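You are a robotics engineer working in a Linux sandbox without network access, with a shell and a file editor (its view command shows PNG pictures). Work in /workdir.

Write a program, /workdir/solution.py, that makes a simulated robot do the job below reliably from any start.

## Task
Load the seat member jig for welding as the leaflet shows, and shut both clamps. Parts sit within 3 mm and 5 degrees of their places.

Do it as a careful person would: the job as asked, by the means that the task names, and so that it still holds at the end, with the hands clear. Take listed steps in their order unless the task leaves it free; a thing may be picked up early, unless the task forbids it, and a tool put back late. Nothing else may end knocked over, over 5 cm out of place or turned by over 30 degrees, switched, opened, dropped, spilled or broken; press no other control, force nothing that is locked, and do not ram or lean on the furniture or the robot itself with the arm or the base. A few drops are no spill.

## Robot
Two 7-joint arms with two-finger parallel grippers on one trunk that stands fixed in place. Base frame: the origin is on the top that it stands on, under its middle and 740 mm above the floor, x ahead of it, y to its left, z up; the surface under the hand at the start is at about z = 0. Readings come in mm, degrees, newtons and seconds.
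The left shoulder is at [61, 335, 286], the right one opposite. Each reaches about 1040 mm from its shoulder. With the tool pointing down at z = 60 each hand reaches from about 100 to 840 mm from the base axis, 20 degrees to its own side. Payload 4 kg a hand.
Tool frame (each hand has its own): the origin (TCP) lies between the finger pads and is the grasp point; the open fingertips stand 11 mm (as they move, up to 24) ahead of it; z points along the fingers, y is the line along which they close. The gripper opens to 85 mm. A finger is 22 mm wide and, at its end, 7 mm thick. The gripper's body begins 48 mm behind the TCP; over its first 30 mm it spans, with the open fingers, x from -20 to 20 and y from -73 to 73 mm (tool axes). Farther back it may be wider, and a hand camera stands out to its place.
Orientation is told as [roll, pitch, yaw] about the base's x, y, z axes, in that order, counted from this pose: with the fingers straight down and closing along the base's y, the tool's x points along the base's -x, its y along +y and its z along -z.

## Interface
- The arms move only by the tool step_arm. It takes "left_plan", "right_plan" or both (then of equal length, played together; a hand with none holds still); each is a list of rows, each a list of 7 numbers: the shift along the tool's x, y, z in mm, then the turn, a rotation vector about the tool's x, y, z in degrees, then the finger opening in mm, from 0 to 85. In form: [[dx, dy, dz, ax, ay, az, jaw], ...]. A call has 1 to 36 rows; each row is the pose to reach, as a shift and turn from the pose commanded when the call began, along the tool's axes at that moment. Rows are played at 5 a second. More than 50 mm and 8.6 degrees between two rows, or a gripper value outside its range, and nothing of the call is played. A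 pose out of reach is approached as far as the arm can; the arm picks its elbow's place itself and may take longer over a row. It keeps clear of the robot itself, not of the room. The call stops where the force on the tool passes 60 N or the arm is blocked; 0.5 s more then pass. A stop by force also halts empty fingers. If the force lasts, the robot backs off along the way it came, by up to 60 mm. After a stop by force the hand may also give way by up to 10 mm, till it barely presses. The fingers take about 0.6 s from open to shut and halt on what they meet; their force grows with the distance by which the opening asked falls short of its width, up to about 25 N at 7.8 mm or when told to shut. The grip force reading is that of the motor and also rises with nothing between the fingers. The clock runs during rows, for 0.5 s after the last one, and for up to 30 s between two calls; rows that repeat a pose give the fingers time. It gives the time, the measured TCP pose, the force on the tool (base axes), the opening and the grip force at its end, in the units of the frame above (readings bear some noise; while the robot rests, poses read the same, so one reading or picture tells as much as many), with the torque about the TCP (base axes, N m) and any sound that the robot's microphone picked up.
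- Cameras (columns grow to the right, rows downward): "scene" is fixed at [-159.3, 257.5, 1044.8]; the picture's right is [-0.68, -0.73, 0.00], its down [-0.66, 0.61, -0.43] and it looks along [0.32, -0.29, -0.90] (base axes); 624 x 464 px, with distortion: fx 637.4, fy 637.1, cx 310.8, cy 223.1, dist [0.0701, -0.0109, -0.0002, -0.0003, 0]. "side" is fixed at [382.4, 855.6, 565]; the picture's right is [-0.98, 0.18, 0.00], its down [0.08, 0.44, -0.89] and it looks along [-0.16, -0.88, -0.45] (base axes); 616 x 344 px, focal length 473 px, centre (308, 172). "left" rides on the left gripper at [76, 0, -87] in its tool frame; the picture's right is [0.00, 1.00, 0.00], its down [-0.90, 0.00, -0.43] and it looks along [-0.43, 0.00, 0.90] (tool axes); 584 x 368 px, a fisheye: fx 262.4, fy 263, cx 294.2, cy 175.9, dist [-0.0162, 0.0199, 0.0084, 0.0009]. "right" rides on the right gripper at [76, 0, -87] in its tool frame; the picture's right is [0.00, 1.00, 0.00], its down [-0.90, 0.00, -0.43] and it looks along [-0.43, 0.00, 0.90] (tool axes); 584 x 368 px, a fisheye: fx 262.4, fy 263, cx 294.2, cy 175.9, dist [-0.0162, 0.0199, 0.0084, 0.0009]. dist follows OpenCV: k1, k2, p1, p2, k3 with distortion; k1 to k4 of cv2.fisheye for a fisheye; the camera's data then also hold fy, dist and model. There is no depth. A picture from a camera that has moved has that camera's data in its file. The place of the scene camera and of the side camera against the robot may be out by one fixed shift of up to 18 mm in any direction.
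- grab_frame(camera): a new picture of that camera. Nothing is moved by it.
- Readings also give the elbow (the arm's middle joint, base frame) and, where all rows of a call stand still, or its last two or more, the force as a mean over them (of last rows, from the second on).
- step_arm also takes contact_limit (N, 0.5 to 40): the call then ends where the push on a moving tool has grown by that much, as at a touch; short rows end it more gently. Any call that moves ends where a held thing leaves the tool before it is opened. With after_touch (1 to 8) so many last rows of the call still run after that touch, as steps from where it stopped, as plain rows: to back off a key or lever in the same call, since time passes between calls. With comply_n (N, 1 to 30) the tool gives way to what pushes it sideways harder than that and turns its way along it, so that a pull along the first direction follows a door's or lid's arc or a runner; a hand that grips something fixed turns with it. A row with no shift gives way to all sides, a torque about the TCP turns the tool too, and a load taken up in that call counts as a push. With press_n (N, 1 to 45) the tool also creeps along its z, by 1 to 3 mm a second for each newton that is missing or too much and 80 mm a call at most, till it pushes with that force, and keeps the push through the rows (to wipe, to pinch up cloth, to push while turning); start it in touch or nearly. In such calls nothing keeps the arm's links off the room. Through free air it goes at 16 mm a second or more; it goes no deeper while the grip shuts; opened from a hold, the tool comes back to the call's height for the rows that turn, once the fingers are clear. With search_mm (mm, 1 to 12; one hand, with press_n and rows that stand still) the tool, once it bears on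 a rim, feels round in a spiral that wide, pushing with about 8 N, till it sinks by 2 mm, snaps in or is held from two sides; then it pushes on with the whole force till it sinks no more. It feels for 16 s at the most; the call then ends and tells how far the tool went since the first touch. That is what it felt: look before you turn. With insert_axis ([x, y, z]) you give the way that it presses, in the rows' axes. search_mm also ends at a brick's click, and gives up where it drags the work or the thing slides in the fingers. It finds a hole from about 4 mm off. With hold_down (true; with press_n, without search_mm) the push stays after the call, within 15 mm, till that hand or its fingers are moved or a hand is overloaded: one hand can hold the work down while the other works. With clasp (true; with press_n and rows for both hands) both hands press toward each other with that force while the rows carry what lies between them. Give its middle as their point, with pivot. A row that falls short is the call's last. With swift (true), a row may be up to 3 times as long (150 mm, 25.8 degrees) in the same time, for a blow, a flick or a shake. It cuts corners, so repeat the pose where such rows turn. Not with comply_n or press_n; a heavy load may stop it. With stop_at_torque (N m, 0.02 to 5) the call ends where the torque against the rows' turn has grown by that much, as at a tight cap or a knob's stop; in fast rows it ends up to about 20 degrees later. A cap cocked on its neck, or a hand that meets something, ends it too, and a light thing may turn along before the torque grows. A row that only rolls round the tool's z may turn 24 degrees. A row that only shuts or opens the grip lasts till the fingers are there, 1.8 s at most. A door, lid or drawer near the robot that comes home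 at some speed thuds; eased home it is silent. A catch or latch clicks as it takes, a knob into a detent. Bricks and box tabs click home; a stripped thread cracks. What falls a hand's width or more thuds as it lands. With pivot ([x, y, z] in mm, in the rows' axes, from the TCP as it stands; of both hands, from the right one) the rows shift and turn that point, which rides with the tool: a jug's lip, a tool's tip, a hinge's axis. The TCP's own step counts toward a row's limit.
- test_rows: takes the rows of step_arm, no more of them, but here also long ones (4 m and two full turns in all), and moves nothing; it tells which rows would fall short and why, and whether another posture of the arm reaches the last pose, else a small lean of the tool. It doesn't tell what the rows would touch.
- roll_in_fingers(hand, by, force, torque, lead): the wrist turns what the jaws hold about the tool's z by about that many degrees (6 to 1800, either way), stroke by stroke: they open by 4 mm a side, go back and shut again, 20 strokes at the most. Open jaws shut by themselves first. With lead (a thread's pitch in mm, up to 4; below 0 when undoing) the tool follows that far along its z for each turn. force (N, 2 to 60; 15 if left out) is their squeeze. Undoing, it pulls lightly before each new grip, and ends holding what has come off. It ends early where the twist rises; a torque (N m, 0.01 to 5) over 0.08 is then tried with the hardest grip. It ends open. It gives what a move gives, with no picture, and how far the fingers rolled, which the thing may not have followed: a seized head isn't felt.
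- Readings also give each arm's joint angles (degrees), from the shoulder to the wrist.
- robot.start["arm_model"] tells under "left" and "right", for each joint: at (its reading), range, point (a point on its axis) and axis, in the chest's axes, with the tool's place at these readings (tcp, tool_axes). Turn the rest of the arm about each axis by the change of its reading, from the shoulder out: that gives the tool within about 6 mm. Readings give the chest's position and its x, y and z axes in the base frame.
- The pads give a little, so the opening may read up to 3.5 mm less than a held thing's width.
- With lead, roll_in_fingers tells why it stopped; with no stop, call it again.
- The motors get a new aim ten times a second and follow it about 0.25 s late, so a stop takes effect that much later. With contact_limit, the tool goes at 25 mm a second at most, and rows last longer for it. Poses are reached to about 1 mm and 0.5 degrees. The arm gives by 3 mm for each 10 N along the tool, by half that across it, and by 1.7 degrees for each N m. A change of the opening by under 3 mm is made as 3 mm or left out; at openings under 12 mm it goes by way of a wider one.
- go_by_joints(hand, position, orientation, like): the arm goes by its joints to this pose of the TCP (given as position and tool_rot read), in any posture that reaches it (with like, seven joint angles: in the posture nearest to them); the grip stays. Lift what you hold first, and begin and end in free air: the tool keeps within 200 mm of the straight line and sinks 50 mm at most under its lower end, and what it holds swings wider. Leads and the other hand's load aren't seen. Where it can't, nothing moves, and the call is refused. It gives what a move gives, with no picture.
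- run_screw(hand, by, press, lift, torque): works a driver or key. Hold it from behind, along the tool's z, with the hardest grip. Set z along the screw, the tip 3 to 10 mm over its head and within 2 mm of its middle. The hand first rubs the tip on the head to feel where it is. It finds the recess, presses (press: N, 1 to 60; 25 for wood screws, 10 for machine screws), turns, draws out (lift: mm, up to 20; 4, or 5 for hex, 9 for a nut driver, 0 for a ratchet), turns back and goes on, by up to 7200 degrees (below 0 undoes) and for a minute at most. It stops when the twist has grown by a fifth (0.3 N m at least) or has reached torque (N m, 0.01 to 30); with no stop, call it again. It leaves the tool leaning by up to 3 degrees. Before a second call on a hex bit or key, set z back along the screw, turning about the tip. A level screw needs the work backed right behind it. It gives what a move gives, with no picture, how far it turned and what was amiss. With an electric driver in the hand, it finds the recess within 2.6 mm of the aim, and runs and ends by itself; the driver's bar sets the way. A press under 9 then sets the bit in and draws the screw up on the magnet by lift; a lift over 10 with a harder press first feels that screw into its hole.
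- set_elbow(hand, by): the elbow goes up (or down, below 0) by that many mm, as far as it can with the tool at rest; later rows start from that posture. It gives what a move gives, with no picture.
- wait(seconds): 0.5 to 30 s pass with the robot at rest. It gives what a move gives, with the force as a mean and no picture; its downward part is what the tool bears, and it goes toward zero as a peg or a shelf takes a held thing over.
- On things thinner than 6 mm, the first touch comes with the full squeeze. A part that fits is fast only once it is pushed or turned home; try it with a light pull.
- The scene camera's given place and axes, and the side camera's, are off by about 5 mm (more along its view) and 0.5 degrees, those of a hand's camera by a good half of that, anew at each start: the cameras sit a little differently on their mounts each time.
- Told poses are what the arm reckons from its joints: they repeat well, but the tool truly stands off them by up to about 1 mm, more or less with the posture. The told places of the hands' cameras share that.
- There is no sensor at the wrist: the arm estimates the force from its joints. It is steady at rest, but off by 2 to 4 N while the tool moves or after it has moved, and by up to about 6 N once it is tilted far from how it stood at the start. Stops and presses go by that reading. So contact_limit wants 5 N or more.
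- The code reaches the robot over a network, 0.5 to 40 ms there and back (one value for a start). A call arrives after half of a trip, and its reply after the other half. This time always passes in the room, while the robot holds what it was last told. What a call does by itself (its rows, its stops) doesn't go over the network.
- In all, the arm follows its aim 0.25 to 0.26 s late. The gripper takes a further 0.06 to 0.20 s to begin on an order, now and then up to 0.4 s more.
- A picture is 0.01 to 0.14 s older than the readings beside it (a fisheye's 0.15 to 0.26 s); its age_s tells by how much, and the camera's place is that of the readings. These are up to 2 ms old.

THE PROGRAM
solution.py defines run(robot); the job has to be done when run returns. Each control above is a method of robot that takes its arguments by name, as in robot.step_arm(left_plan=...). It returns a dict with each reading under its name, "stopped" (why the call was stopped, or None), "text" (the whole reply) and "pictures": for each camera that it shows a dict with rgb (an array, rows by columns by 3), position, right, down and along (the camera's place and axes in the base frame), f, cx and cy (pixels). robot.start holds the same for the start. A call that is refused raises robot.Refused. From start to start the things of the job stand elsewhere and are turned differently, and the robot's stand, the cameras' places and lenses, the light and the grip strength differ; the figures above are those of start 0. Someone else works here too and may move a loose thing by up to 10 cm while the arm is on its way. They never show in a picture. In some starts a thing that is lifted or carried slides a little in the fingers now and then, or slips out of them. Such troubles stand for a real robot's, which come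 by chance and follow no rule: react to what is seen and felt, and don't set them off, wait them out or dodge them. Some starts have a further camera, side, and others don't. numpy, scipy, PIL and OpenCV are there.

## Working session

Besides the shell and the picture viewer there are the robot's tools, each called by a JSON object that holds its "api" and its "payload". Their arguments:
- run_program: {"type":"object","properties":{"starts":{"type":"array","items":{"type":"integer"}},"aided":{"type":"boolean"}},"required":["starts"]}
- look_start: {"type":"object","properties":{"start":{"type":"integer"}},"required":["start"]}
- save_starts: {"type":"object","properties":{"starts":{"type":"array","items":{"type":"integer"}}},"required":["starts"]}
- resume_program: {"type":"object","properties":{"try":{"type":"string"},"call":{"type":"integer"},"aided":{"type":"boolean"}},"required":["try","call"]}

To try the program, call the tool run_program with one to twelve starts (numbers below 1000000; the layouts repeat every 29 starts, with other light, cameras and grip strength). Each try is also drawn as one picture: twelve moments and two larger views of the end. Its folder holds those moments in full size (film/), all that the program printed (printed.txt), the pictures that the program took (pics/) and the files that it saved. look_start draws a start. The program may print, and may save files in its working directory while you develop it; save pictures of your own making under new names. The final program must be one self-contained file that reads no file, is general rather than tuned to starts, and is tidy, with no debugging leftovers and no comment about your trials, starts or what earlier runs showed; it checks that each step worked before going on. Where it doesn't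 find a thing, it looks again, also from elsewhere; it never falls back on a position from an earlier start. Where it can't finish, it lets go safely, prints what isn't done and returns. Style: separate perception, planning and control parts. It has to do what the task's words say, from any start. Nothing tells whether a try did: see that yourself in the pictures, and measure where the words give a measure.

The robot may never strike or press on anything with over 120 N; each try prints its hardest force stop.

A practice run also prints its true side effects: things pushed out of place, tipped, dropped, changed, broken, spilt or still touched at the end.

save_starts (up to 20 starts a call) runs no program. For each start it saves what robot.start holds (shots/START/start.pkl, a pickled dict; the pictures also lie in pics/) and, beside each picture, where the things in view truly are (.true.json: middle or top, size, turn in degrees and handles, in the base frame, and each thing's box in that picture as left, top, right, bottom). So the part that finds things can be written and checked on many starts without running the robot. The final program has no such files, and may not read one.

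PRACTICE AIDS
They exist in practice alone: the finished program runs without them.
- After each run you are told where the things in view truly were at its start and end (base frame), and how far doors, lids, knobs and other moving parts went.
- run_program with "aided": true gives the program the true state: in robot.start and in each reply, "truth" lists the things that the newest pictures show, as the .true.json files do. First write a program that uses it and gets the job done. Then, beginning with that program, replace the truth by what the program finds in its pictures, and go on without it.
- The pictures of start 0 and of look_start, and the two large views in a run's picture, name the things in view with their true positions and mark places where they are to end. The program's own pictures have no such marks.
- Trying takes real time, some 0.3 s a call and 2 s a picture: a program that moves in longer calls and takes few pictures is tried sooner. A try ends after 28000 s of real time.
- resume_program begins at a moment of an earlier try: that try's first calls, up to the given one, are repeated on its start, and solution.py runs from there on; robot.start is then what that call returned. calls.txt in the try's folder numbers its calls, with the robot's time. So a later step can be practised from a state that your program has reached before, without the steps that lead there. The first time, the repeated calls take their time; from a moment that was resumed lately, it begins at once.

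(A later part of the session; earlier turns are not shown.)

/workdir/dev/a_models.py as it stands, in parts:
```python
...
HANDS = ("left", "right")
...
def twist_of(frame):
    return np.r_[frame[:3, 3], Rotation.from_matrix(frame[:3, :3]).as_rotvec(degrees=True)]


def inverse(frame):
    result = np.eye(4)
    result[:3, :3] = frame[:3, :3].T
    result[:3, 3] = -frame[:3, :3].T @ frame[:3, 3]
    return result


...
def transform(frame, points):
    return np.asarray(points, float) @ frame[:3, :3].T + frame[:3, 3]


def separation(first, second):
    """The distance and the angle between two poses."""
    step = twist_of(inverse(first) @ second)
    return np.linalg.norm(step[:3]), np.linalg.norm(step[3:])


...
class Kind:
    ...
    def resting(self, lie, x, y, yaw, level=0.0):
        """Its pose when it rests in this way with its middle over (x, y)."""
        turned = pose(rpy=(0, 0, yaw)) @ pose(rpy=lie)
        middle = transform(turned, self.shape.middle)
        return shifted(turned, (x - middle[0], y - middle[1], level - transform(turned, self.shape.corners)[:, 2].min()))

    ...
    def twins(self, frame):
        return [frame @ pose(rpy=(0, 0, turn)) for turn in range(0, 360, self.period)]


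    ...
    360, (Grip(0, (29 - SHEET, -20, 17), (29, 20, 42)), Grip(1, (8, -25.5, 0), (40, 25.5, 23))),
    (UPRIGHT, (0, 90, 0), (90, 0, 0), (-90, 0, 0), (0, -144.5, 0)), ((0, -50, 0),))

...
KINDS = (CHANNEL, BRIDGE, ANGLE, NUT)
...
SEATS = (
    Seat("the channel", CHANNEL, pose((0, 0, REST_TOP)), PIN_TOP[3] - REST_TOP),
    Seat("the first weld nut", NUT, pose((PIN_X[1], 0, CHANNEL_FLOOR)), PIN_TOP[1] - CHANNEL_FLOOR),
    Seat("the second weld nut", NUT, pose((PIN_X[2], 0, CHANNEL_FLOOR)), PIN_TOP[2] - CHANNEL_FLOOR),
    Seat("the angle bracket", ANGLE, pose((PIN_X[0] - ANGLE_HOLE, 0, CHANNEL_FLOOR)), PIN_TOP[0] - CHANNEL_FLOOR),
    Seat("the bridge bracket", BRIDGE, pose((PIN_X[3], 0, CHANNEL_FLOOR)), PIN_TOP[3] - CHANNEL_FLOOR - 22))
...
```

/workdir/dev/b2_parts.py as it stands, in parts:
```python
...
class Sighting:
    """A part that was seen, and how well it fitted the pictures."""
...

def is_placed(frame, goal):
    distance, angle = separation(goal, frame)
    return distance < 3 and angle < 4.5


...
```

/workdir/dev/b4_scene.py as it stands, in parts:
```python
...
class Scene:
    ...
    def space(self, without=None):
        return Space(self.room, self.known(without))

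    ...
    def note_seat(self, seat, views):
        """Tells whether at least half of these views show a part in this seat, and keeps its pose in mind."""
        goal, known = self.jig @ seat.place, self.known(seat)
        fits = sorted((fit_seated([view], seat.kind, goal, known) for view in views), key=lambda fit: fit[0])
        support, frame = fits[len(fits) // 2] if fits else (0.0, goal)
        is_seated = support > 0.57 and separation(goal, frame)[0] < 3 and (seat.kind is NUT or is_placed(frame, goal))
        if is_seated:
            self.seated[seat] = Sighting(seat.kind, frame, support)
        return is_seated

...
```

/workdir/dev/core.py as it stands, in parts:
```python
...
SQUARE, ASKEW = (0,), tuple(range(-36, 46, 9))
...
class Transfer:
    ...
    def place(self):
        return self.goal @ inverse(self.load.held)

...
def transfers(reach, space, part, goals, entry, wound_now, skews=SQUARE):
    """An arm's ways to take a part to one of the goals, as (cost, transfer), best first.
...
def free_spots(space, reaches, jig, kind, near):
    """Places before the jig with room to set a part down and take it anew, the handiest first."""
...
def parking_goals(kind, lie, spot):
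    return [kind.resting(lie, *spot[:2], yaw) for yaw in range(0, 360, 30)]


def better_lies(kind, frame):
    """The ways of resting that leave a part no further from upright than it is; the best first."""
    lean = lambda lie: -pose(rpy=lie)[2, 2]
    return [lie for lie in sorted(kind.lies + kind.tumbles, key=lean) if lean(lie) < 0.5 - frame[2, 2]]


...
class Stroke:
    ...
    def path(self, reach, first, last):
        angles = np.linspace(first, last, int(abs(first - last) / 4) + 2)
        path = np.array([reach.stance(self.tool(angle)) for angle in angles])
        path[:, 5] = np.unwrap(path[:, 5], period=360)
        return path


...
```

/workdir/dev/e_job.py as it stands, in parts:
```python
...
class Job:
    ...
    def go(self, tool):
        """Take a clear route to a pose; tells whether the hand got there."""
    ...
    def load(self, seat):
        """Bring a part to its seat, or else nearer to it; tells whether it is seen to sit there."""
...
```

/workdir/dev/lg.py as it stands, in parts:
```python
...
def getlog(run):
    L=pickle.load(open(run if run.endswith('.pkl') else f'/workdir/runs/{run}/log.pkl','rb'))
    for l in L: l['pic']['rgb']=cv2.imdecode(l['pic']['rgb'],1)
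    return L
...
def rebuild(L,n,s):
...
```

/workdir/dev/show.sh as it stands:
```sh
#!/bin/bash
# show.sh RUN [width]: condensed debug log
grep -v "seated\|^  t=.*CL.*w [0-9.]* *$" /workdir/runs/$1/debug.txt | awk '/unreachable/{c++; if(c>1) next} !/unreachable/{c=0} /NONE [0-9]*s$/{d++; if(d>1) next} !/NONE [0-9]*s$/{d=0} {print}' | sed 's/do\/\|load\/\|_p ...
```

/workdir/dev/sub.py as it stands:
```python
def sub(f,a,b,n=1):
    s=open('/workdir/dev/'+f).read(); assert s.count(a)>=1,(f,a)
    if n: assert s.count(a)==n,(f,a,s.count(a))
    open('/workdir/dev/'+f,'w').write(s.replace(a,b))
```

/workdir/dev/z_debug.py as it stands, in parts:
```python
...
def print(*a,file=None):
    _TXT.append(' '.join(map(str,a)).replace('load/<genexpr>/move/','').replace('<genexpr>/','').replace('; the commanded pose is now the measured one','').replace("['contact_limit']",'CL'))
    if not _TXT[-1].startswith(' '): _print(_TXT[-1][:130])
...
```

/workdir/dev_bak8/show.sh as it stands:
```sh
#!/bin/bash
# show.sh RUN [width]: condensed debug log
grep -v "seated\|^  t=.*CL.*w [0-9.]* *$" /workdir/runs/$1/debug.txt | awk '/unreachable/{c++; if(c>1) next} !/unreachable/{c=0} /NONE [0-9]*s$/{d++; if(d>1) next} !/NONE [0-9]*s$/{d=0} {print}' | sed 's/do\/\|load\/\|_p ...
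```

```bash
cd /workdir && for r in 202 203 209; do echo == $r; dev/show.sh 022_start$r 190 | grep -B7 -A9 "^[a-z]" | grep -v "lever\|^cpu\|The jig is\|swing" | head -42; done
```

```text
== 202
 #22 held weld nut change [ 0. -0. -0.5 0. -0.5 -0. ] support 0.83 
 #23 held weld nut change [-0. 0. -0.2 -0. -0. 0. ] support 0.73 
 approach weld nut entry 19 goal tilt 0 NONE 2s
 approach weld nut entry 0 goal tilt 0 right axis 0 skew 36 gap 48.53924268668099 [ 0. -24. -177.] [ 0. -24. -150.] 12s
 #25 confirm weld nut [-0.1 -0.3 -0. 0. 0. 2. ] 0.78
 #26 gripped weld nut [ 2.2 0.1 -0. -0.2 -0. 45. ] support 0.46
 #27 held weld nut change [-0.3 0.2 -0.5 -0. 0.1 -0. ] support 0.52 
the weld nut has shifted too far in the fingers
 #28 held weld nut change [-0. 0.2 0.1 -0. 0.1 -0. ] support 0.54 
 #29 held weld nut change [ 0.1 0.1 0.3 -0. 0.2 -0. ] support 0.54 
 #[30, 31] finds [('weld ', 0, [-220.0, -139.0, 4.0], 0.76), ('weld ', 90, [-441.0, -147.0, 9.0], 0.57)] true set()
 #[32, 33, 34] confirm_find ('weld ', 0, [-220.0, -139.0, 5.0], 0.82)
 approach weld nut entry 19 goal tilt 0 right axis 0 skew 0 gap 41.0 [ 0. -0. 11.] [0. 0. 0.] 2s
 #35 confirm weld nut [-0. -0.1 -0. 0. 0. -0.2] 0.88
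 #36 gripped weld nut [-0.1 -0. 0. 0. -0. 0. ] support 0.82
 #37 held weld nut change [ 0.2 -0. -0.2 0. -0.6 -0. ] support 0.72 
 #38 held weld nut change [ 0.2 -0. -0.1 0. -0.5 -0. ] support 0.82 
--
== 203
 #21 gripped weld nut [-0. 0.1 0. 0. 0. -0. ] support 0.82
 #22 held weld nut change [ 0.1 0.1 0.8 -0. -0.2 0. ] support 0.82 
 #23 held weld nut change [ 0.1 -0. 0.2 0. -0.3 -0. ] support 0.76 
 approach weld nut entry 19 goal tilt 0 NONE 2s
 approach weld nut entry 0 goal tilt 0 left axis 0 skew 45 gap 38.8700576850888 [ 0. -42. -150.] [ 0. -42. 90.] 19s
 #25 confirm weld nut [ 0.3 -0.7 -0. -0. 0. -0.8] 0.79
 #26 gripped weld nut [ 0.8 -0.1 -0. -0. 0. -8.9] support 0.5
the fingers didn't get hold of the weld nut
 untangled left [-133.4 -24. -132.2 68.9 -17.5 94.2 17.9] -> [19.8 18.7 -0.8 70.3 0.2 90.8 -0.1]
 #[27, 28] finds [('weld ', 0, [-242.0, -4.0, 5.0], 0.67), ('weld ', 90, [-442.0, 86.0, 10.0], 0.61)] true set()
 #[29, 30, 31] confirm_find ('weld ', 0, [-242.0, -3.0, 5.0], 0.82)
 approach weld nut entry 19 goal tilt 0 NONE 2s
 approach weld nut entry 0 goal tilt 0 right axis 1 skew 18 gap 35.94139670273192 [ 0. -42. 6.] [ 0. -42. 30.] 10s
 #32 confirm weld nut [ 0. -0.8 -0. 0. 0. 1.6] 0.83
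 #33 gripped weld nut [-0.9 0.3 0.3 -0. -0. 9. ] support 0.5
 unreachable genexpr>/move/deliver/go right [156. 227. 39. 0. -42. 381.] 3 row 2: the arm would meet the robot's body; short by 11.0 mm and 2.0 degrees; another posture of the [ -80. -50. -1
there is no way for the weld nut
 #34 held weld nut change [-0.3 0.1 -0.6 -0.1 -0.6 0.2] support 0.71 
 unreachable recover/set_down/go right [156. 227. 42. -0. -41. 381.] 3 row 2: the arm would meet the robot's body; short by 5.0 mm and 1.0 degrees; another posture of the [ -80. -50. -164. 9
 #35 held weld nut change [-0. 0.1 0.2 -0. 0.7 0.1] support 0.69 
 untangled right [-103.1 -23.9 -131.1 69.3 -17.6 94.2 18. ] -> [51.4 18.5 2.4 70.6 -0.8 90.6 0.9]
 #[36, 37] finds [('weld ', 0, [-280.0, -121.0, 5.0], 0.74)] true set()
 #[38, 39, 40] confirm_find ('weld ', 0, [-280.0, -121.0, 5.0], 0.81)
 approach weld nut entry 19 goal tilt 0 right axis 0 skew 0 gap 41.0 [-0. -0. 23.] [-0. 0. -0.] 1s
 #41 confirm weld nut [ 0.3 0.3 -0. -0. 0. -0.7] 0.88
 #42 gripped weld nut [ 0.1 -0. 0. -0. 0. 0. ] support 0.87
--
== 209
 #31 gripped angle [-0.4 -0. 0. -0. -0. 0.3] support 0.63
 #32 held angle change [ 1.5 -0.2 -1.5 0.2 -0.7 0.1] support 0.91 
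 #33 held angle change [ 3.3 -0. -3.5 0.3 -0.6 0.3] support 0.84 
 #34 held angle change [-3.3 -0. 3.4 -0.3 0.4 -0.2] support 0.9 
 #35 held angle change [ 3. -0.1 -3.1 0.4 -1.1 0.2] support 0.9 
 #36 held angle change [-3.1 -0. 3.1 -0.5 1.6 -0.1] support 0.9 
 #37 held angle change [ 3.2 -0. -3.2 0.4 -0.9 0.1] support 0.89 
the angle doesn't go down to its place
 #38 held angle change [-3.1 0. 3.2 -0.4 0.5 -0.1] support 0.92 
 #39 held angle change [-1.3 -0. 1.3 -0.2 0.5 0. ] support 0.93 
 #[40, 41] finds [('angle', 0, [-100.0, -180.0, 21.0], 0.83)] true set()
 #[42, 43, 44] confirm_find ('angle', 0, [-100.0, -180.0, 21.0], 0.82)
 approach angle entry 24 goal tilt 0 left axis 0 skew 0 gap 24.7 [ 0. 0. 120.] [ -0. 0. 135.] 5s
 #45 confirm angle [ 0.3 -0.1 -0. -0. -0. 0.1] 0.81
 #46 gripped angle [-0.4 -0.3 -0. 0. 0. -0.2] support 0.79
 #47 held angle change [-0.3 0.3 -1. 0.1 0.3 0.2] support 0.74 
 #48 held angle change [ 0. 0.2 1.4 0.1 -0.3 0.2] support 0.8 
--
 approach weld nut entry 19 goal tilt 0 left axis 0 skew 0 gap 31.0 [ 0. 0. -41.] [ 0. -0. -45.] 2s
 untangled right [ 87. -35.7 98.6 71.7 35.8 100.1 -29.1] -> [-44.6 18.7 8.2 70.4 -2.4 91.1 2.6]
```

```bash
cd /workdir && dev/show.sh 022_start209 190 | sed -n '/approach angle/,+4p' | head -5; cat dev/crop.py dev/lg.py; python dev/crop.py 3 80 022_start209:31,32,33,34
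```

```text
 approach angle entry 24 goal tilt 0 right axis 0 skew 0 gap 24.7 [-0. 42. 45.] [ 0. 42. -45.] 8s
 #30 confirm angle [ 0.7 1.7 -0. -0. -0. -0.9] 0.84
 #31 gripped angle [-0.4 -0. 0. -0. -0. 0.3] support 0.63
 #32 held angle change [ 1.5 -0.2 -1.5 0.2 -0.7 0.1] support 0.91 
 #33 held angle change [ 3.3 -0. -3.5 0.3 -0.6 0.3] support 0.84 
import sys;sys.path.insert(0,'/workdir/dev')
from lg import *
# usage: crop.py ZOOM HALF RUN:n,n,n ...
z=float(sys.argv[1]);h=int(sys.argv[2]);ims=[]
for a in sys.argv[3:]:
    run,ns=a.split(':');L=getlog(run)
    for n in map(int,ns.split(',')):
        l=L[n];v=mkview(l);th=[]
        if 'seen' in l: th.append((KIND[l['kind']].shape,l['seen']))
        if 'held1' in l: th.append((KIND[l['kind']].shape,l['tool']@l['held1']))
        c=transform(th[0][1],th[0][0].middle) if th else transform(l['tool'],(0,0,30))
        ims.append(draw(v,th,z,(c,h,h),text=f"{run[-3:]} #{n}"))
cv2.imwrite('/workdir/pics/a.png',tile(ims,max(1,int(1700/(2*h)))))
import sys,time;sys.path.insert(0,'/workdir/dev')
from util import *
import subprocess
subprocess.run('cd /workdir/dev; cat a_models.py b1_views.py b2_parts.py b2b_fallen.py b3_room.py b4_scene.py c1_routes.py c2_grasps.py $(ls c3_*.py 2>/dev/null) d_control.py e_job.py > core.py',shell=True)
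exec(open('/workdir/dev/core.py').read())
np.set_printoptions(precision=2,suppress=True,linewidth=200)
KIND={k.name:k for k in KINDS}
def getlog(run):
    L=pickle.load(open(run if run.endswith('.pkl') else f'/workdir/runs/{run}/log.pkl','rb'))
    for l in L: l['pic']['rgb']=cv2.imdecode(l['pic']['rgb'],1)
    return L
def mkview(l,mounts=None): return View(l['cam'],l['pic'],l['mounts'] if mounts is None else mounts,l['tool'],l['width'] or 85)
def draw(v,things,z=2,crop=None,text=''):
    im=cv2.resize(gam(v.rgb.astype(np.uint8)[:,:,::-1],.75),None,fx=z,fy=z,interpolation=cv2.INTER_CUBIC)
    for (shape,f),c in zip(things,[(0,0,255),(255,0,255),(0,255,255),(255,255,0)]*3):
        P=transform(f,shape.points[shape.outline(transform(inverse(f),v.eye))])
        for p in v.project(P): cv2.circle(im,tuple(((p+.5)*z*8-4).astype(int)),7,c,-1,cv2.LINE_AA,3)
    if crop is not None:
        c,hw,hh=crop;u=((v.project(c)+.5)*z).astype(int);pad=2000
        im=np.pad(im,((hh,hh),(hw,hw),(0,0)))[np.clip(u[1],0,im.shape[0]):,np.clip(u[0],0,im.shape[1]):][:2*hh,:2*hw].copy()
    cv2.putText(im,text,(5,15),0,.5,(0,255,255));return im
def things_of(l):
    T=l['truth'] or [];return T['things'] if isinstance(T,dict) else T
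if __name__=='__main__':
    L=getlog(sys.argv[1]);ims=[];z=float(sys.argv[2])
    for n in map(int,sys.argv[3:]):
        l=L[n];v=mkview(l);th=[]
        if 'seen' in l: th.append((KIND[l['kind']].shape,l['seen']))
        if 'held1' in l: th.append((KIND[l['kind']].shape,l['tool']@l['held1']))
        ims.append(draw(v,th,z,text=f"#{n} {l['tag']}"))
    cv2.imwrite('/workdir/pics/a.png',tile(ims,max(1,int(1800/584/z))))
def rebuild(L,n,s):
    l=L[n];sc=Scene();sc.jig=l['jig'];sc.clamps=l['clamps']
    rooms=[x['room'] for x in L[:n+1] if x.get('room') is not None]
    if rooms: sc.room.heights=rooms[-1].astype(float)
    else:
        for x in L[:n]:
            if 'survey' in x['tag'] or 'find_jig' in x['tag']: sc.room.carve(mkview(x,l['mounts']))
        for shape, frame in [(JIG, sc.jig), (Shape(TRUNK_FOOT), np.eye(4))] + sc.on_jig(): sc.room.hand_over(shape, frame, 15)
        for x in L[:n+1]:
            for k,f in x['loose'] or []: sc.room.hand_over(KIND[k].shape,f,15)
    sc.loose=[Sighting(KIND[k],f,1) for k,f in l['loose']];sc.seated={st:Sighting(st.kind,l['seated'][st.name],1) for st in SEATS if st.name in l['seated']}
    st=start(s%29);return sc,{h:Reach(st,h) for h in HANDS}
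```

View /workdir/pics/a.png

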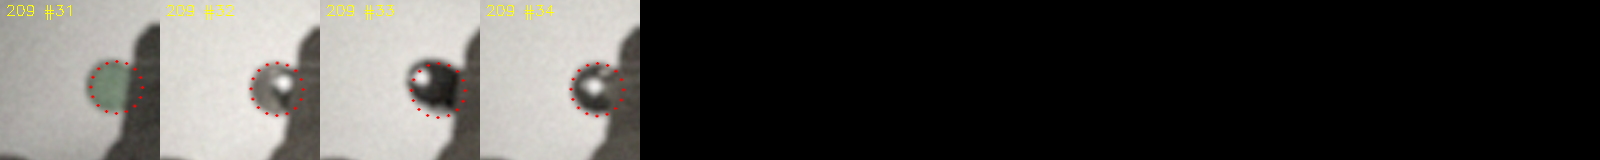

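```bash
cd /workdir && python dev/crop.py 3 280 022_start209:32,33,34
```

```text
(no output)
```

View /workdir/pics/a.png

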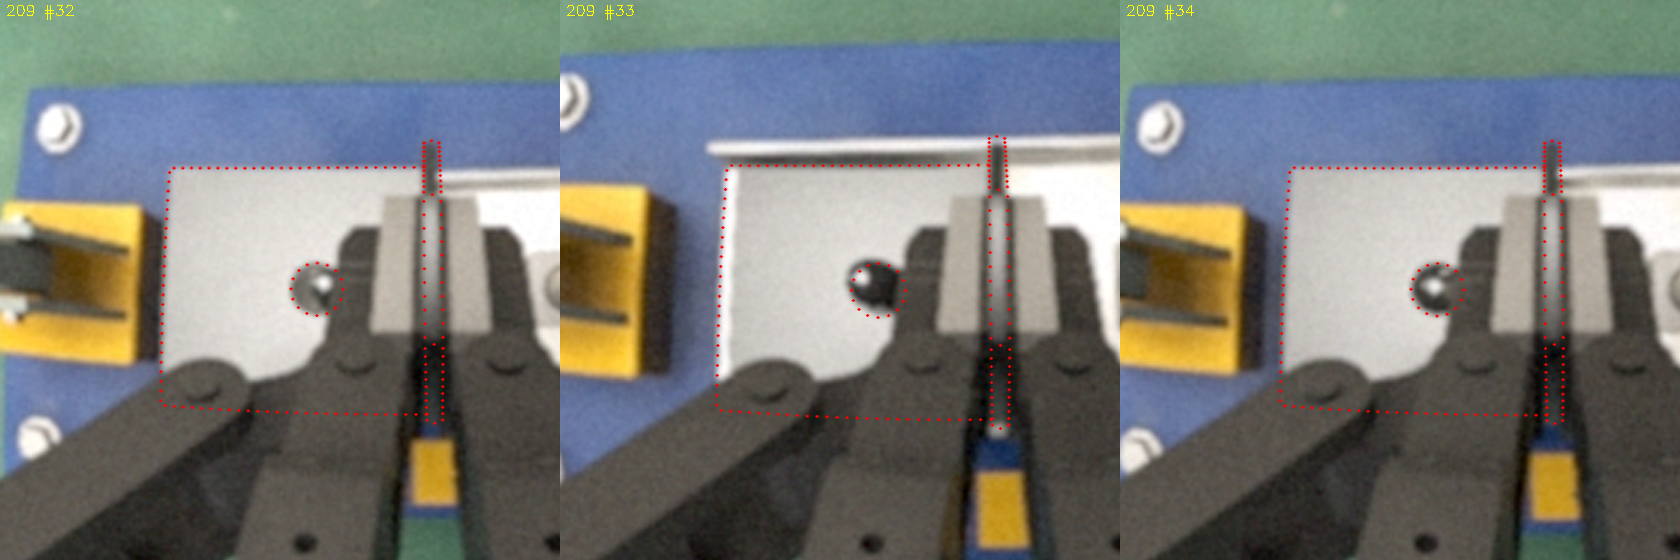

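```bash
cd /workdir && cat > /tmp/p2.py <<'EOF'
import sys; sys.path.insert(0,'dev')
from sub import sub
sub('b2_parts.py', '''def is_placed(frame, goal):
    distance, angle = separation(goal, frame)
    return distance < 3 and angle < 4.5
''', '''def is_on_pins(frame, goal):
    """Whether a part is so far down on its pins that it settles at its goal when it is let go."""
    step = twist_of(inverse(goal) @ frame)
    return np.linalg.norm(step[:2]) < 3 and abs(step[2]) < 7 and np.linalg.norm(step[3:]) < 4.5
''')
sub('b4_scene.py','is_placed','is_on_pins')
sub('e_job.py','is_placed','is_on_pins',2)
sub('a_models.py','((0, -50, 0),))','((0, 40, 0), (0, -50, 0)))')
EOF
python /tmp/p2.py; grep -n "is_placed" dev/[a-e]_*.py dev/[b-c][0-9]*.py dev/z_*.py
cat > dev/t49.py <<'EOF'
import sys;sys.path.insert(0,'/workdir/dev')
from lg import *
# every lie of every kind at a free spot: which way to upright?
for run,s in (('022_start207',207),('022_start206',206)):
    L=getlog(run);n=[i for i,l in enumerate(L) if l['loose']][0]
    sc,R=rebuild(L,n,s);sc.loose=[]
    for kind in KINDS:
        seat=[x for x in SEATS if x.kind is kind][0]
        sc.seated={x:Sighting(x.kind,sc.jig@x.place,1) for x in SEATS[:SEATS.index(seat)]}
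        spot=free_spots(sc.space(),list(R.values()),sc.jig,kind,transform(sc.jig,(0,-150,0)))[0]
        for lie in kind.lies[1:]:
            out=[]
            for yaw in (0,90,180,270):
                p=Sighting(kind,kind.resting(lie,*spot[:2],yaw),1);sc.loose=[p];sp=sc.space(p)
                def best(goals,entry,sk):
                    o=[(x[0],h,x[1]) for h in HANDS for x in itertools.islice(transfers(R[h],sp,p,goals,entry,0,sk),1)]
                    return min(o,key=lambda x:x[0]) if o else None
                r=best(kind.twins(sc.jig@seat.place),seat.entry,SQUARE);w='seat'
                if not r:
                    for l2 in better_lies(kind,p.frame):
                        r=best(parking_goals(kind,l2,spot),0,SQUARE);w=l2
                        if r: break
                out.append(f"{w} c{r[0]:.0f} ax{r[2].load.grip.axis} t{np.degrees(np.arccos(-r[2].pick[2,2])):.0f}/{np.degrees(np.arccos(-r[2].place[2,2])):.0f}" if r else 'NONE')
            print(s,kind.name[:6],lie,' | '.join(out),flush=True)
EOF
time python dev/t49.py
```

```text
207 channe (180, 0, 0) (180, 0, 0) c1 ax1 t0/0 | (180, 0, 0) c1 ax1 t0/0 | (180, 0, 0) c1 ax1 t0/0 | (180, 0, 0) c1 ax1 t0/0
207 channe (90, 0, 0) NONE | NONE | NONE | NONE
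207 channe (-90, 0, 0) NONE | NONE | NONE | NONE
207 bridge (180, 0, 0) (180, 0, 0) c12 ax1 t0/0 | (180, 0, 0) c12 ax1 t0/0 | (180, 0, 0) c12 ax1 t0/0 | (180, 0, 0) c12 ax1 t0/0
207 bridge (90, 0, 0) (90, 0, 0) c6 ax0 t0/0 | seat c11 ax0 t42/48 | (90, 0, 0) c6 ax0 t0/0 | seat c12 ax0 t48/42
207 angle  (0, 90, 0) (0, 40, 0) c17 ax1 t18/32 | (0, 40, 0) c21 ax1 t12/38 | (0, 40, 0) c17 ax1 t18/32 | (0, 40, 0) c18 ax1 t18/32
207 angle  (90, 0, 0) (90, 0, 0) c1 ax0 t0/0 | (0, 0, 0) c9 ax0 t48/42 | (90, 0, 0) c1 ax0 t0/0 | (90, 0, 0) c1 ax0 t0/0
207 angle  (-90, 0, 0) seat c18 ax0 t54/36 | seat c21 ax0 t54/36 | (-90, 0, 0) c1 ax0 t0/0 | seat c7 ax0 t42/48
207 angle  (0, -144.5, 0) (0, -144.5, 0) c3 ax1 t0/0 | (0, -144.5, 0) c3 ax1 t0/0 | (0, -144.5, 0) c3 ax1 t0/0 | (0, -144.5, 0) c3 ax1 t0/0
207 weld n (90, 0, 0) seat c23 ax0 t42/48 | (90, 0, 0) c1 ax2 t0/0 | (0, 0, 0) c19 ax0 t36/54 | (90, 0, 0) c1 ax2 t0/0
206 channe (180, 0, 0) (180, 0, 0) c1 ax1 t0/0 | (180, 0, 0) c1 ax1 t0/0 | (180, 0, 0) c1 ax1 t0/0 | (180, 0, 0) c1 ax1 t0/0
206 channe (90, 0, 0) NONE | NONE | NONE | NONE
206 channe (-90, 0, 0) NONE | NONE | NONE | NONE
206 bridge (180, 0, 0) (0, 60, 0) c23 ax1 t54/66 | (0, 60, 0) c19 ax1 t66/54 | (0, -60, 0) c23 ax1 t54/66 | (0, -60, 0) c19 ax1 t66/54
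206 bridge (90, 0, 0) seat c8 ax0 t36/54 | seat c9 ax0 t36/54 | seat c7 ax0 t36/54 | (0, 0, 0) c7 ax0 t48/42
206 angle  (0, 90, 0) (0, 40, 0) c17 ax1 t18/32 | (0, 40, 0) c17 ax1 t18/32 | (0, 40, 0) c18 ax1 t48/2 | (0, 40, 0) c17 ax1 t18/32
206 angle  (90, 0, 0) (0, 0, 0) c6 ax0 t42/48 | (90, 0, 0) c1 ax0 t0/0 | (0, 0, 0) c7 ax0 t36/54 | (0, 0, 0) c6 ax0 t36/54
206 angle  (-90, 0, 0) seat c7 ax0 t36/54 | seat c6 ax0 t36/54 | seat c7 ax0 t36/54 | (-90, 0, 0) c1 ax0 t0/0
206 angle  (0, -144.5, 0) (0, -50, 0) c10 ax1 t55/40 | (0, -50, 0) c10 ax1 t55/40 | (0, -144.5, 0) c3 ax1 t0/0 | (0, -50, 0) c10 ax1 t55/40
206 weld n (90, 0, 0) seat c17 ax0 t36/54 | seat c21 ax0 t36/54 | seat c16 ax0 t36/54 | (90, 0, 0) c1 ax2 t0/0
real	1m29.806s
user	1m29.494s
sys	0m0.488s
```

```bash
cd /workdir && dev/show.sh 021_start101 170 | grep -v "^ #\[.*confirm_find\|untangled" | sed -n '/approach bridge/,$p' | head -60
```

```text
 approach bridge entry 20 goal tilt 0 left axis 0 skew 0 gap 70.0 [ -0. 6. 146.] [ -0. 6. 180.] 8s
 #60 confirm bridge [ 0.7 -0.3 -0. -0. 0. 0.1] 0.8
 #61 gripped bridge [-0.2 0.1 -0.2 0. 0. -0.1] true-est [-0. 0.3 1.1] tilt 0 support 0.76
INJECTED drop of bridge at [120. -63. 240.]
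 #[62, 63] finds [('bridg', 180, [122.0, -101.0, 12.0], 0.72)] true set()
 approach bridge entry 20 goal tilt 0 NONE 0s
 approach bridge entry 0 goal tilt 180 left axis 1 skew 0 gap 73.0 [ -0. -0. -22.] [ 0. 0. -30.] 3s
 #67 confirm bridge [ 0.5 -0. 0. 0. -0. -0.3] 0.79
 #68 gripped bridge [-0.4 0.2 0.1 0. 0. 0.1] true-est [ 0.1 0.7 -0.1] tilt 180 support 0.71
 t=773 rearrange/move/take/left [] [ 183.9 -221.9 78.2] [ -0.1 0.1 -22. ] F [ 0. -0.5 0. ] w 21.2 stopped in row 7 (left hand): the held thing left the tool
lifting the bridge was stopped
 #[69, 70] finds [('bridg', 180, [105.0, -99.0, 12.0], 0.65)] true {((105.0, -99.0, 13.0), 180)}
 approach bridge entry 20 goal tilt 0 NONE 0s
 approach bridge entry 0 goal tilt 180 left axis 1 skew 0 gap 73.0 [-0. -0. 9.] [-0. 0. 0.] 3s
 #74 confirm bridge [-0.1 -0.1 0. -0. 0. -0. ] 0.79
 #75 gripped bridge [-0. -0.1 0.1 -0. -0. -0.1] true-est [0.1 1.2 0. ] tilt 180 support 0.85
 t=853 rearrange/move/deliver/go/travel/left [] [ 118. -167.7 49.8] [-0.5 -0.3 1. ] F [-0.5 0.6 2.8] w 0.0 stopped in row 7 (left hand): the held thing left the tool
the left hand was stopped on its way: stopped in row 7 (left hand): the held thing left the tool
 t=854 recover/rise/left [] [ 117.1 -167.1 66.2] [-0.4 -0.2 1. ] F [ 1.8 0. -2.1] w 0.0 stopped in row 3 (left hand): the held thing left the tool
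 #[76, 77] finds [('bridg', 180, [97.0, -150.0, 12.0], 0.74)] true set()
 approach bridge entry 20 goal tilt 0 NONE 0s
 approach bridge entry 0 goal tilt 180 left axis 1 skew 0 gap 73.0 [ -0. 0. 169.] [ 0. 0. 180.] 2s
 #81 confirm bridge [0.1 0. 0. 0. 0. 0.1] 0.89
 #82 gripped bridge [ 0. 0.1 -0. 0. 0. 0.1] true-est [-0. 0.4 0.1] tilt 180 support 0.89
 #83 held bridge change [-0.5 0.3 0.5 0.4 0.7 0.1] support 0.91 true-est [-0.4 1.6 0.5] tilt 180
 #[84, 85] finds [('bridg', 180, [60.0, -180.0, 12.0], 0.72)] true set()
 approach bridge entry 20 goal tilt 0 NONE 0s
 approach bridge entry 0 goal tilt 180 left axis 1 skew 0 gap 73.0 [ -0. 0. -180.] [ 0. 0. 180.] 2s
 #89 confirm bridge [ 0.7 -0.1 0. 0. -0. 0.2] 0.85
 #90 gripped bridge [-1. -0.1 0.3 -0. -0. 0.1] true-est [-0.1 1.3 0.2] tilt 180 support 0.85
 #91 held bridge change [-0.5 0.3 0.6 0.3 0.6 -0. ] support 0.88 true-est [-0.1 1. -0. ] tilt 180
 #[92, 93] finds [('bridg', 180, [60.0, -181.0, 12.0], 0.72)] true set()
 approach bridge entry 20 goal tilt 0 NONE 0s
 approach bridge entry 0 goal tilt 180 left axis 1 skew 0 gap 73.0 [ -0. -0. -180.] [ 0. 0. 180.] 2s
 #97 confirm bridge [-0.1 0.1 0. 0. -0. -0. ] 0.81
 #98 gripped bridge [-0. -0.1 0.2 0. 0. 0.1] true-est [0.7 0.9 0.2] tilt 180 support 0.87
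 #99 held bridge change [-0.1 -0.2 0.6 -0. 0.5 0. ] support 0.91 true-est [0.6 1.1 0.4] tilt 180
 #[100, 101] finds [('bridg', 180, [60.0, -181.0, 12.0], 0.73)] true set()
 approach bridge entry 20 goal tilt 0 NONE 0s
 approach bridge entry 0 goal tilt 180 left axis 1 skew 0 gap 73.0 [ -0. 0. -180.] [ 0. 0. 180.] 2s
 #105 confirm bridge [-0.5 -0.3 0. -0. 0. 0.2] 0.82
 #106 gripped bridge [ 0.1 -0.3 0.2 -0. -0. -0. ] true-est [-0. 1.3 0.3] tilt 180 support 0.84
 #107 held bridge change [-0.4 0. 0.6 0.2 0.6 0.1] support 0.88 true-est [ 0. 1.3 -0.2] tilt 180
 #[108, 109] finds [('bridg', 180, [60.0, -180.0, 12.0], 0.74)] true set()
 approach bridge entry 20 goal tilt 0 NONE 0s
 approach bridge entry 0 goal tilt 180 left axis 1 skew 0 gap 73.0 [ 0. -0. -180.] [ 0. 0. 180.] 2s
 #113 confirm bridge [-0.1 0.2 0. 0. -0. 0. ] 0.84
 #114 gripped bridge [-0.1 0.2 0.2 -0. 0. 0.2] true-est [0.1 1.6 0.4] tilt 180 support 0.85
 #115 held bridge change [ 0. -0.1 0.4 0.2 0.5 -0. ] support 0.91 true-est [0. 1.1 0.2] tilt 180
 #[116, 117] finds [('bridg', 180, [60.0, -181.0, 12.0], 0.74)] true {((59.0, -180.0, 13.0), 180)}
 approach bridge entry 20 goal tilt 0 NONE 0s
 approach bridge entry 0 goal tilt 180 left axis 1 skew 0 gap 73.0 [ -0. 0. -180.] [ 0. 0. 180.] 2s
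 #121 confirm bridge [-0.5 -0.1 0. -0. 0. 0.1] 0.82
 #122 gripped bridge [ 0.5 -0.2 0.2 0. -0. 0.1] true-est [0.5 1.3 0.4] tilt 180 support 0.82
 t=1353 rearrange/move/take/left [] [ 105.4 -160.4 80.9] [ 0.3 0.1 -180. ] F [ 0.5 1.6 -2. ] w 17.2 stopped in row 7 (left hand): the held thing left the tool
lifting the bridge was stopped
 #[123, 124] finds [('bridg', 180, [62.0, -179.0, 12.0], 0.74)] true {((62.0, -179.0, 13.0), 180)}
 approach bridge entry 20 goal tilt 0 NONE 0s
 approach bridge entry 0 goal tilt 180 left axis 1 skew 0 gap 73.0 [ 0. -0. -8.] [-0. 0. 0.] 2s
 #128 confirm bridge [-0.1 -0. 0. -0. -0. 0.1] 0.83
```

```bash
cd /workdir && cat dev/c1_routes.py
```

```text
# =============================================================================
# Planning: reach, clearance, routes, viewpoints and grasps
# =============================================================================
# A stance is a tool's position and orientation as six numbers. Its yaw isn't wrapped,
# so it also tells how far the wrist is wound. A path is an array of stances.

def tools_along(path):
    tools = np.tile(np.eye(4), (len(path), 1, 1))
    tools[:, :3, :3] = Rotation.from_euler("xyz", path[:, 3:], degrees=True).as_matrix()
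    tools[:, :3, 3] = path[:, :3]
    return tools @ FINGERS_DOWN


def subdivide(path, mm, degrees):
    """The same path in steps of at most this length and angle."""
    pieces = [path[:1]]
    for a, b in zip(path, path[1:]):
        count = max(np.linalg.norm(b[:3] - a[:3]) / mm, np.linalg.norm(b[3:] - a[3:]) / degrees)
        pieces.append(np.linspace(a, b, int(np.ceil(count)) + 1)[1:])
    return np.vstack(pieces)


LINK_RADIUS = 52.0
HAND_BALLS = np.array([(0, -42, -50, 32), (0, 42, -50, 32), (82, 0, -100, 28), (50, 0, -160, 55), (0, 0, -250, 48)])


class Reach:
    """An arm's proportions, and what it reaches with its elbow up."""

    def __init__(self, start, hand):
        model = start["arm_model"][hand]
        points = np.array(start["chest position"]) + np.array(model["point"]) @ np.array(start["chest axes"])
        self.shoulder = np.r_[points[0, :2], points[1, 2]]
        self.upper_arm = np.linalg.norm(points[3] - points[1])
        self.forearm = np.linalg.norm(points[5] - points[3])
        self.hand_length = np.linalg.norm(np.subtract(model["tcp"], model["point"][5]))
        self.swing_sense = np.sign(model["axis"][0][2])
        self.roll_sense = np.sign(np.array(model["axis"][6]) @ np.array(model["tool_axes"][2]))
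        self.outward = np.sign(self.shoulder[1])

    def stance(self, tool, wrist_angle=0.0):
        """The tool's stance with the wrist's last joint as near as can be to wrist_angle."""
        wrist = tool[:3, 3] - self.hand_length * tool[:3, 2]
        natural = heading(wrist - self.shoulder) + 180 - self.roll_sense * wrist_angle
        roll, pitch, yaw = tool_rpy(tool)
        return np.r_[tool[:3, 3], roll, pitch, natural + wrap(yaw - natural)]

    def posture(self, tools):
        """For each tool pose: the elbow, the wrist, how far it is wound, and the degrees to spare."""
        along = tools[:, :3, 2]
        wrist = tools[:, :3, 3] - self.hand_length * along
        span = np.linalg.norm(wrist - self.shoulder, axis=1)
        toward = unit(wrist - self.shoulder)
        sideways = unit(np.cross(UP, toward))
        foot = (span ** 2 + self.upper_arm ** 2 - self.forearm ** 2) / (2 * span)
        rise = np.sqrt(np.maximum(self.upper_arm ** 2 - foot ** 2, 0))
        elbow = self.shoulder + foot[:, None] * toward + rise[:, None] * np.cross(toward, sideways)
        lower = unit(wrist - elbow)
        angle = lambda a, b: np.degrees(np.arccos(np.clip(np.sum(a * b, 1), -1, 1)))
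        bend, flex = angle(unit(elbow - self.shoulder), lower), angle(lower, along)
        hinge = unit(np.cross(lower, along))
        hinge *= np.where(np.sum(hinge * sideways, 1) < 0, -1, 1)[:, None]
        ahead = -tools[:, :3, 0]
        wound = np.degrees(np.arctan2(np.sum(ahead * hinge, 1), -np.sum(ahead * np.cross(along, hinge), 1)))
        off_axis = np.linalg.norm((wrist - self.shoulder)[:, :2], axis=1)
        spare = np.min([143 - bend, bend - 15, 112 - flex, flex - 8, 163 - abs(wound), (off_axis - 180) / 4,
                        self._own_clearance(tools, elbow) / 2], 0)
        return elbow, wrist, wound, np.where(span < self.upper_arm + self.forearm, spare, -90)

    def _own_clearance(self, tools, elbow):
        """How clear the hand stays of its own upper arm and of the column under its shoulder."""
        balls = np.einsum("nij,kj->kni", tools[:, :3], np.insert(HAND_BALLS[:, :3], 3, 1, 1)) - self.shoulder
        gaps = []
        for link in (elbow - self.shoulder, -self.shoulder[2] * UP):
            share = np.clip(np.sum(balls * link, -1) / np.sum(link * link, -1), 0, 1)
            gaps.append(np.linalg.norm(balls - share[..., None] * link, axis=2) - HAND_BALLS[:, 3:])
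        return np.min(gaps, (0, 1)) - LINK_RADIUS

    def spare(self, *tools):
        return self.posture(np.array(tools))[3].min()

    def can_follow(self, path):
        """Whether the whole path is in reach, apart from a beginning that leads into it."""
        _, _, wound, spare = self.posture(tools_along(subdivide(path, 20, 6)))
        first = np.argmax(spare > 0)
        return bool(first < 6 and np.all(spare[first:] > 0) and np.all(abs(np.diff(wound[first:])) < 250))

    def lookout(self, azimuth, radius=450):
        """A pose high above the table, at this angle from straight ahead."""
        return tool_pose(np.r_[self.shoulder[:2], 380] + radius * direction(azimuth), (0, 0, azimuth + 180))

    def usual_joints(self, azimuth):
        """About how the joints stand at a lookout, with the elbow up and the wrist unwound."""
        return [float(self.swing_sense * azimuth), 15.0, 0.0, 80.0, 0.0, 85.0, 0.0]

    def parkings(self):
        """Where the hand can wait, off to its own side, while the other one works."""
        return [self.lookout(azimuth * self.outward, radius) for azimuth, radius in ((70, 330), (60, 420), (35, 400))]


@lru_cache(maxsize=None)
def gripper_points(opening):
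    """Points on the gripper, and the clearance that each should keep."""
    points, margins = [], []
    for solid, margin in gripper_solids(opening):
        spacing = 4.0 if margin <= 1 else 2.2 * margin
        lower, upper = np.split(solid.corners, 2)
        middle = Solid(np.vstack([lower + (upper - lower) * k for k in (0.33, 0.67)]))
        points.append(np.vstack([solid.edge_points(spacing), middle.edge_points(2 * spacing)]))
        margins.append(np.full(len(points[-1]), margin))
    points, unique = np.unique(np.vstack(points).round(1), axis=0, return_index=True)
    return points, np.concatenate(margins)[unique]


@dataclass(frozen=True, eq=False)
class Load:
    """A held part: its kind, the faces by which it is held, its pose in the tool's frame and its width there."""
    kind: Kind
    grip: Grip
    held: np.ndarray
    width: float

    @property
    def margin(self):
        """The room that it needs on its way, in case it tips in the fingers."""
        return 9 + 0.1 * self.kind.shape.radius


class Space:
    """The room and the things known by their shapes, for telling how clear a hand stays."""

    def __init__(self, room, things):
        self.room, self.things = room, things

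    def adding(self, shape, frame):
        return Space(self.room, self.things + [(shape, frame)])

    def distance(self, points, within=25.0):
        result = self.room.distance(points) - 3
        for shape, frame in self.things:
            result = np.minimum(result, shape.distance(transform(inverse(frame), points), within))
        return result

    def hand_clearance(self, tools, opening):
        points, margins = gripper_points(round(opening))
        placed = np.vstack([transform(tool, points) for tool in tools])
        margins = np.tile(margins, len(tools))
        over_table = (placed[:, 2] - margins).min()
        return float((self.distance(placed) - margins).min() if over_table > 0 else over_table - 2)

    def forearm_clearance(self, reach, tools):
        elbow, wrist, _, _ = reach.posture(np.array(tools))
        return float(self.distance(np.linspace(wrist, elbow, 12).reshape(-1, 3), 80.0).min() - LINK_RADIUS)

    def load_clearance(self, tools, load):
        points = transform(load.held, load.kind.shape.points[::3])
        placed = np.vstack([transform(tool, points) for tool in tools])
        return float(min(self.distance(placed).min(), placed[:, 2].min()))

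    def in_sight(self, eye, point):
        """Whether nothing stands between an eye and a point."""
        ray = np.linspace(point + 25 * unit(eye - point), eye, 50)
        return self.distance(ray).min() > 0


TRAVEL_MARGIN = 10.0


def waypoints(reach, start, goal):
    """The stances that a route may pass: its ends, above its ends, and round the arm's shoulder."""
    levels = (100, 150, 210, 330)
    stances = [np.r_[end[:2], z, end[3:]] for end in (start, goal) for z in levels if z > end[2] + 10]
    for radius, azimuth, z in itertools.product((320, 450, 580), range(-100, 101, 25), levels):
        place = np.r_[reach.shoulder[:2], z] + radius * direction(azimuth)
        stances += [np.r_[place, turn] for turn in (start[3:], goal[3:], (0, 0, azimuth + 180))]
    stances = np.array(stances)
    return np.vstack([start, goal, stances[reach.posture(tools_along(stances))[3] > 6]])


def routes(reach, space, start, goal, opening, load=None):
    """Clear ways from one stance to another, the shortest first; a load is carried low.

    Near its ends a way may be as tight as the ends themselves are.
    """
    def clearance(path):
        tools = tools_along(path)
        carried = np.inf if load is None else space.load_clearance(tools, load) - load.margin
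        return min(space.hand_clearance(tools, opening) - TRAVEL_MARGIN, space.forearm_clearance(reach, tools), carried)

    stances = waypoints(reach, start, goal)
    at_ends = [min(0.0, clearance(end[None]) - 0.5) for end in (start, goal)]
    steps = stances[:, None] - stances
    lengths = np.linalg.norm(steps[..., :3], axis=2) + 1.5 * np.linalg.norm(steps[..., 3:], axis=2)
    costs = 60 + lengths * (1 if load is None else 1 + (stances[:, None, 2] + stances[:, 2]) / 300)

    @lru_cache(maxsize=None)
    def is_clear(*legs):
        path = subdivide(stances[list(legs)], 12, 5)
        needed = np.min([np.where(np.linalg.norm(path[:, :3] - end[:3], axis=1) < 70, least, 0.0)
                         for end, least in zip(stances, at_ends)], 0)
        return reach.can_follow(stances[list(legs)]) and all(
            clearance(path[needed == least]) >= least for least in np.unique(needed))

    for _ in range(250):
        totals, before = csgraph.dijkstra(costs, indices=0, return_predecessors=True)
        if np.isinf(totals[1]):
            return
        way = [1]
        while way[0]:
            way.insert(0, before[way[0]])
        blocked = [k for k in way[1:-1] if not is_clear(k)]
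        costs[blocked, :] = costs[:, blocked] = np.inf
        if not blocked:
            legs = list(zip(way, way[1:]))
            barred = next((leg for leg in legs if not is_clear(*leg)), None)
            if barred is None:
                yield stances[way]
            costs[barred or max(legs, key=lambda leg: lengths[leg])] = np.inf


def viewpoints(reach, space, point, distance, now, facing=None, avoid=()):
    """Tool poses from which the hand's camera sees a point from about this far, the handiest first.

    facing asks for a yaw or its opposite; avoid lists eyes that have had their look.
    """
    options = []
    for yaw, tilt, stretch in itertools.product(range(0, 360, 15), (0, -15, 15, -30, 30), (1.0, 1.25, 1.6)):
        tool = tool_pose((0, 0, 0), (0, tilt, yaw))
        tool[:3, 3] = point - tool[:3, :3] @ (45 - 0.15 * stretch * distance, 0, stretch * distance - 87)
        eye = transform(tool, HAND_EYE)
        cost = abs(tilt) / 10 + 6 * (stretch - 1) + abs(reach.stance(tool)[5] - now[5]) / 120
        if facing is not None:
            cost += abs(wrap(2 * (yaw - facing))) / 20
        cost += sum(8 * np.exp(-(np.linalg.norm(eye - other) / 110) ** 2) for other in avoid)
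        options.append((cost, tool, eye))
    spare = reach.posture(np.array([tool for _, tool, _ in options]))[3]
    for cost, tool, eye in sorted(itertools.compress(options, spare > 4), key=lambda option: option[0]):
        if space.hand_clearance([tool], JAW_OPEN) > 8 and (space.in_sight(eye, point) or tool[2, 3] > Room.CEILING):
            yield tool


def calibration_ring(reach, jig, now):
    """Three tool poses over the jig that face different ways, the nearest end first."""
    rings = []
    for along, across in itertools.product(range(-240, 241, 30), (0, -60, -120)):
        point = transform(jig, (along, across, 200))
        yaws = heading(point - reach.shoulder) + np.array([70, 180, 290])
        tools = [tool_pose(point + 20 * direction(yaw), (0, 0, yaw)) for yaw in yaws]
        rings.append((np.hypot(along, across) + 30 * max(0, 8 - reach.spare(*tools)), tools))
    tools = min(rings, key=lambda ring: ring[0])[1]
    return min(tools, tools[::-1], key=lambda order: abs(reach.stance(order[0])[5] - now[5]))
```

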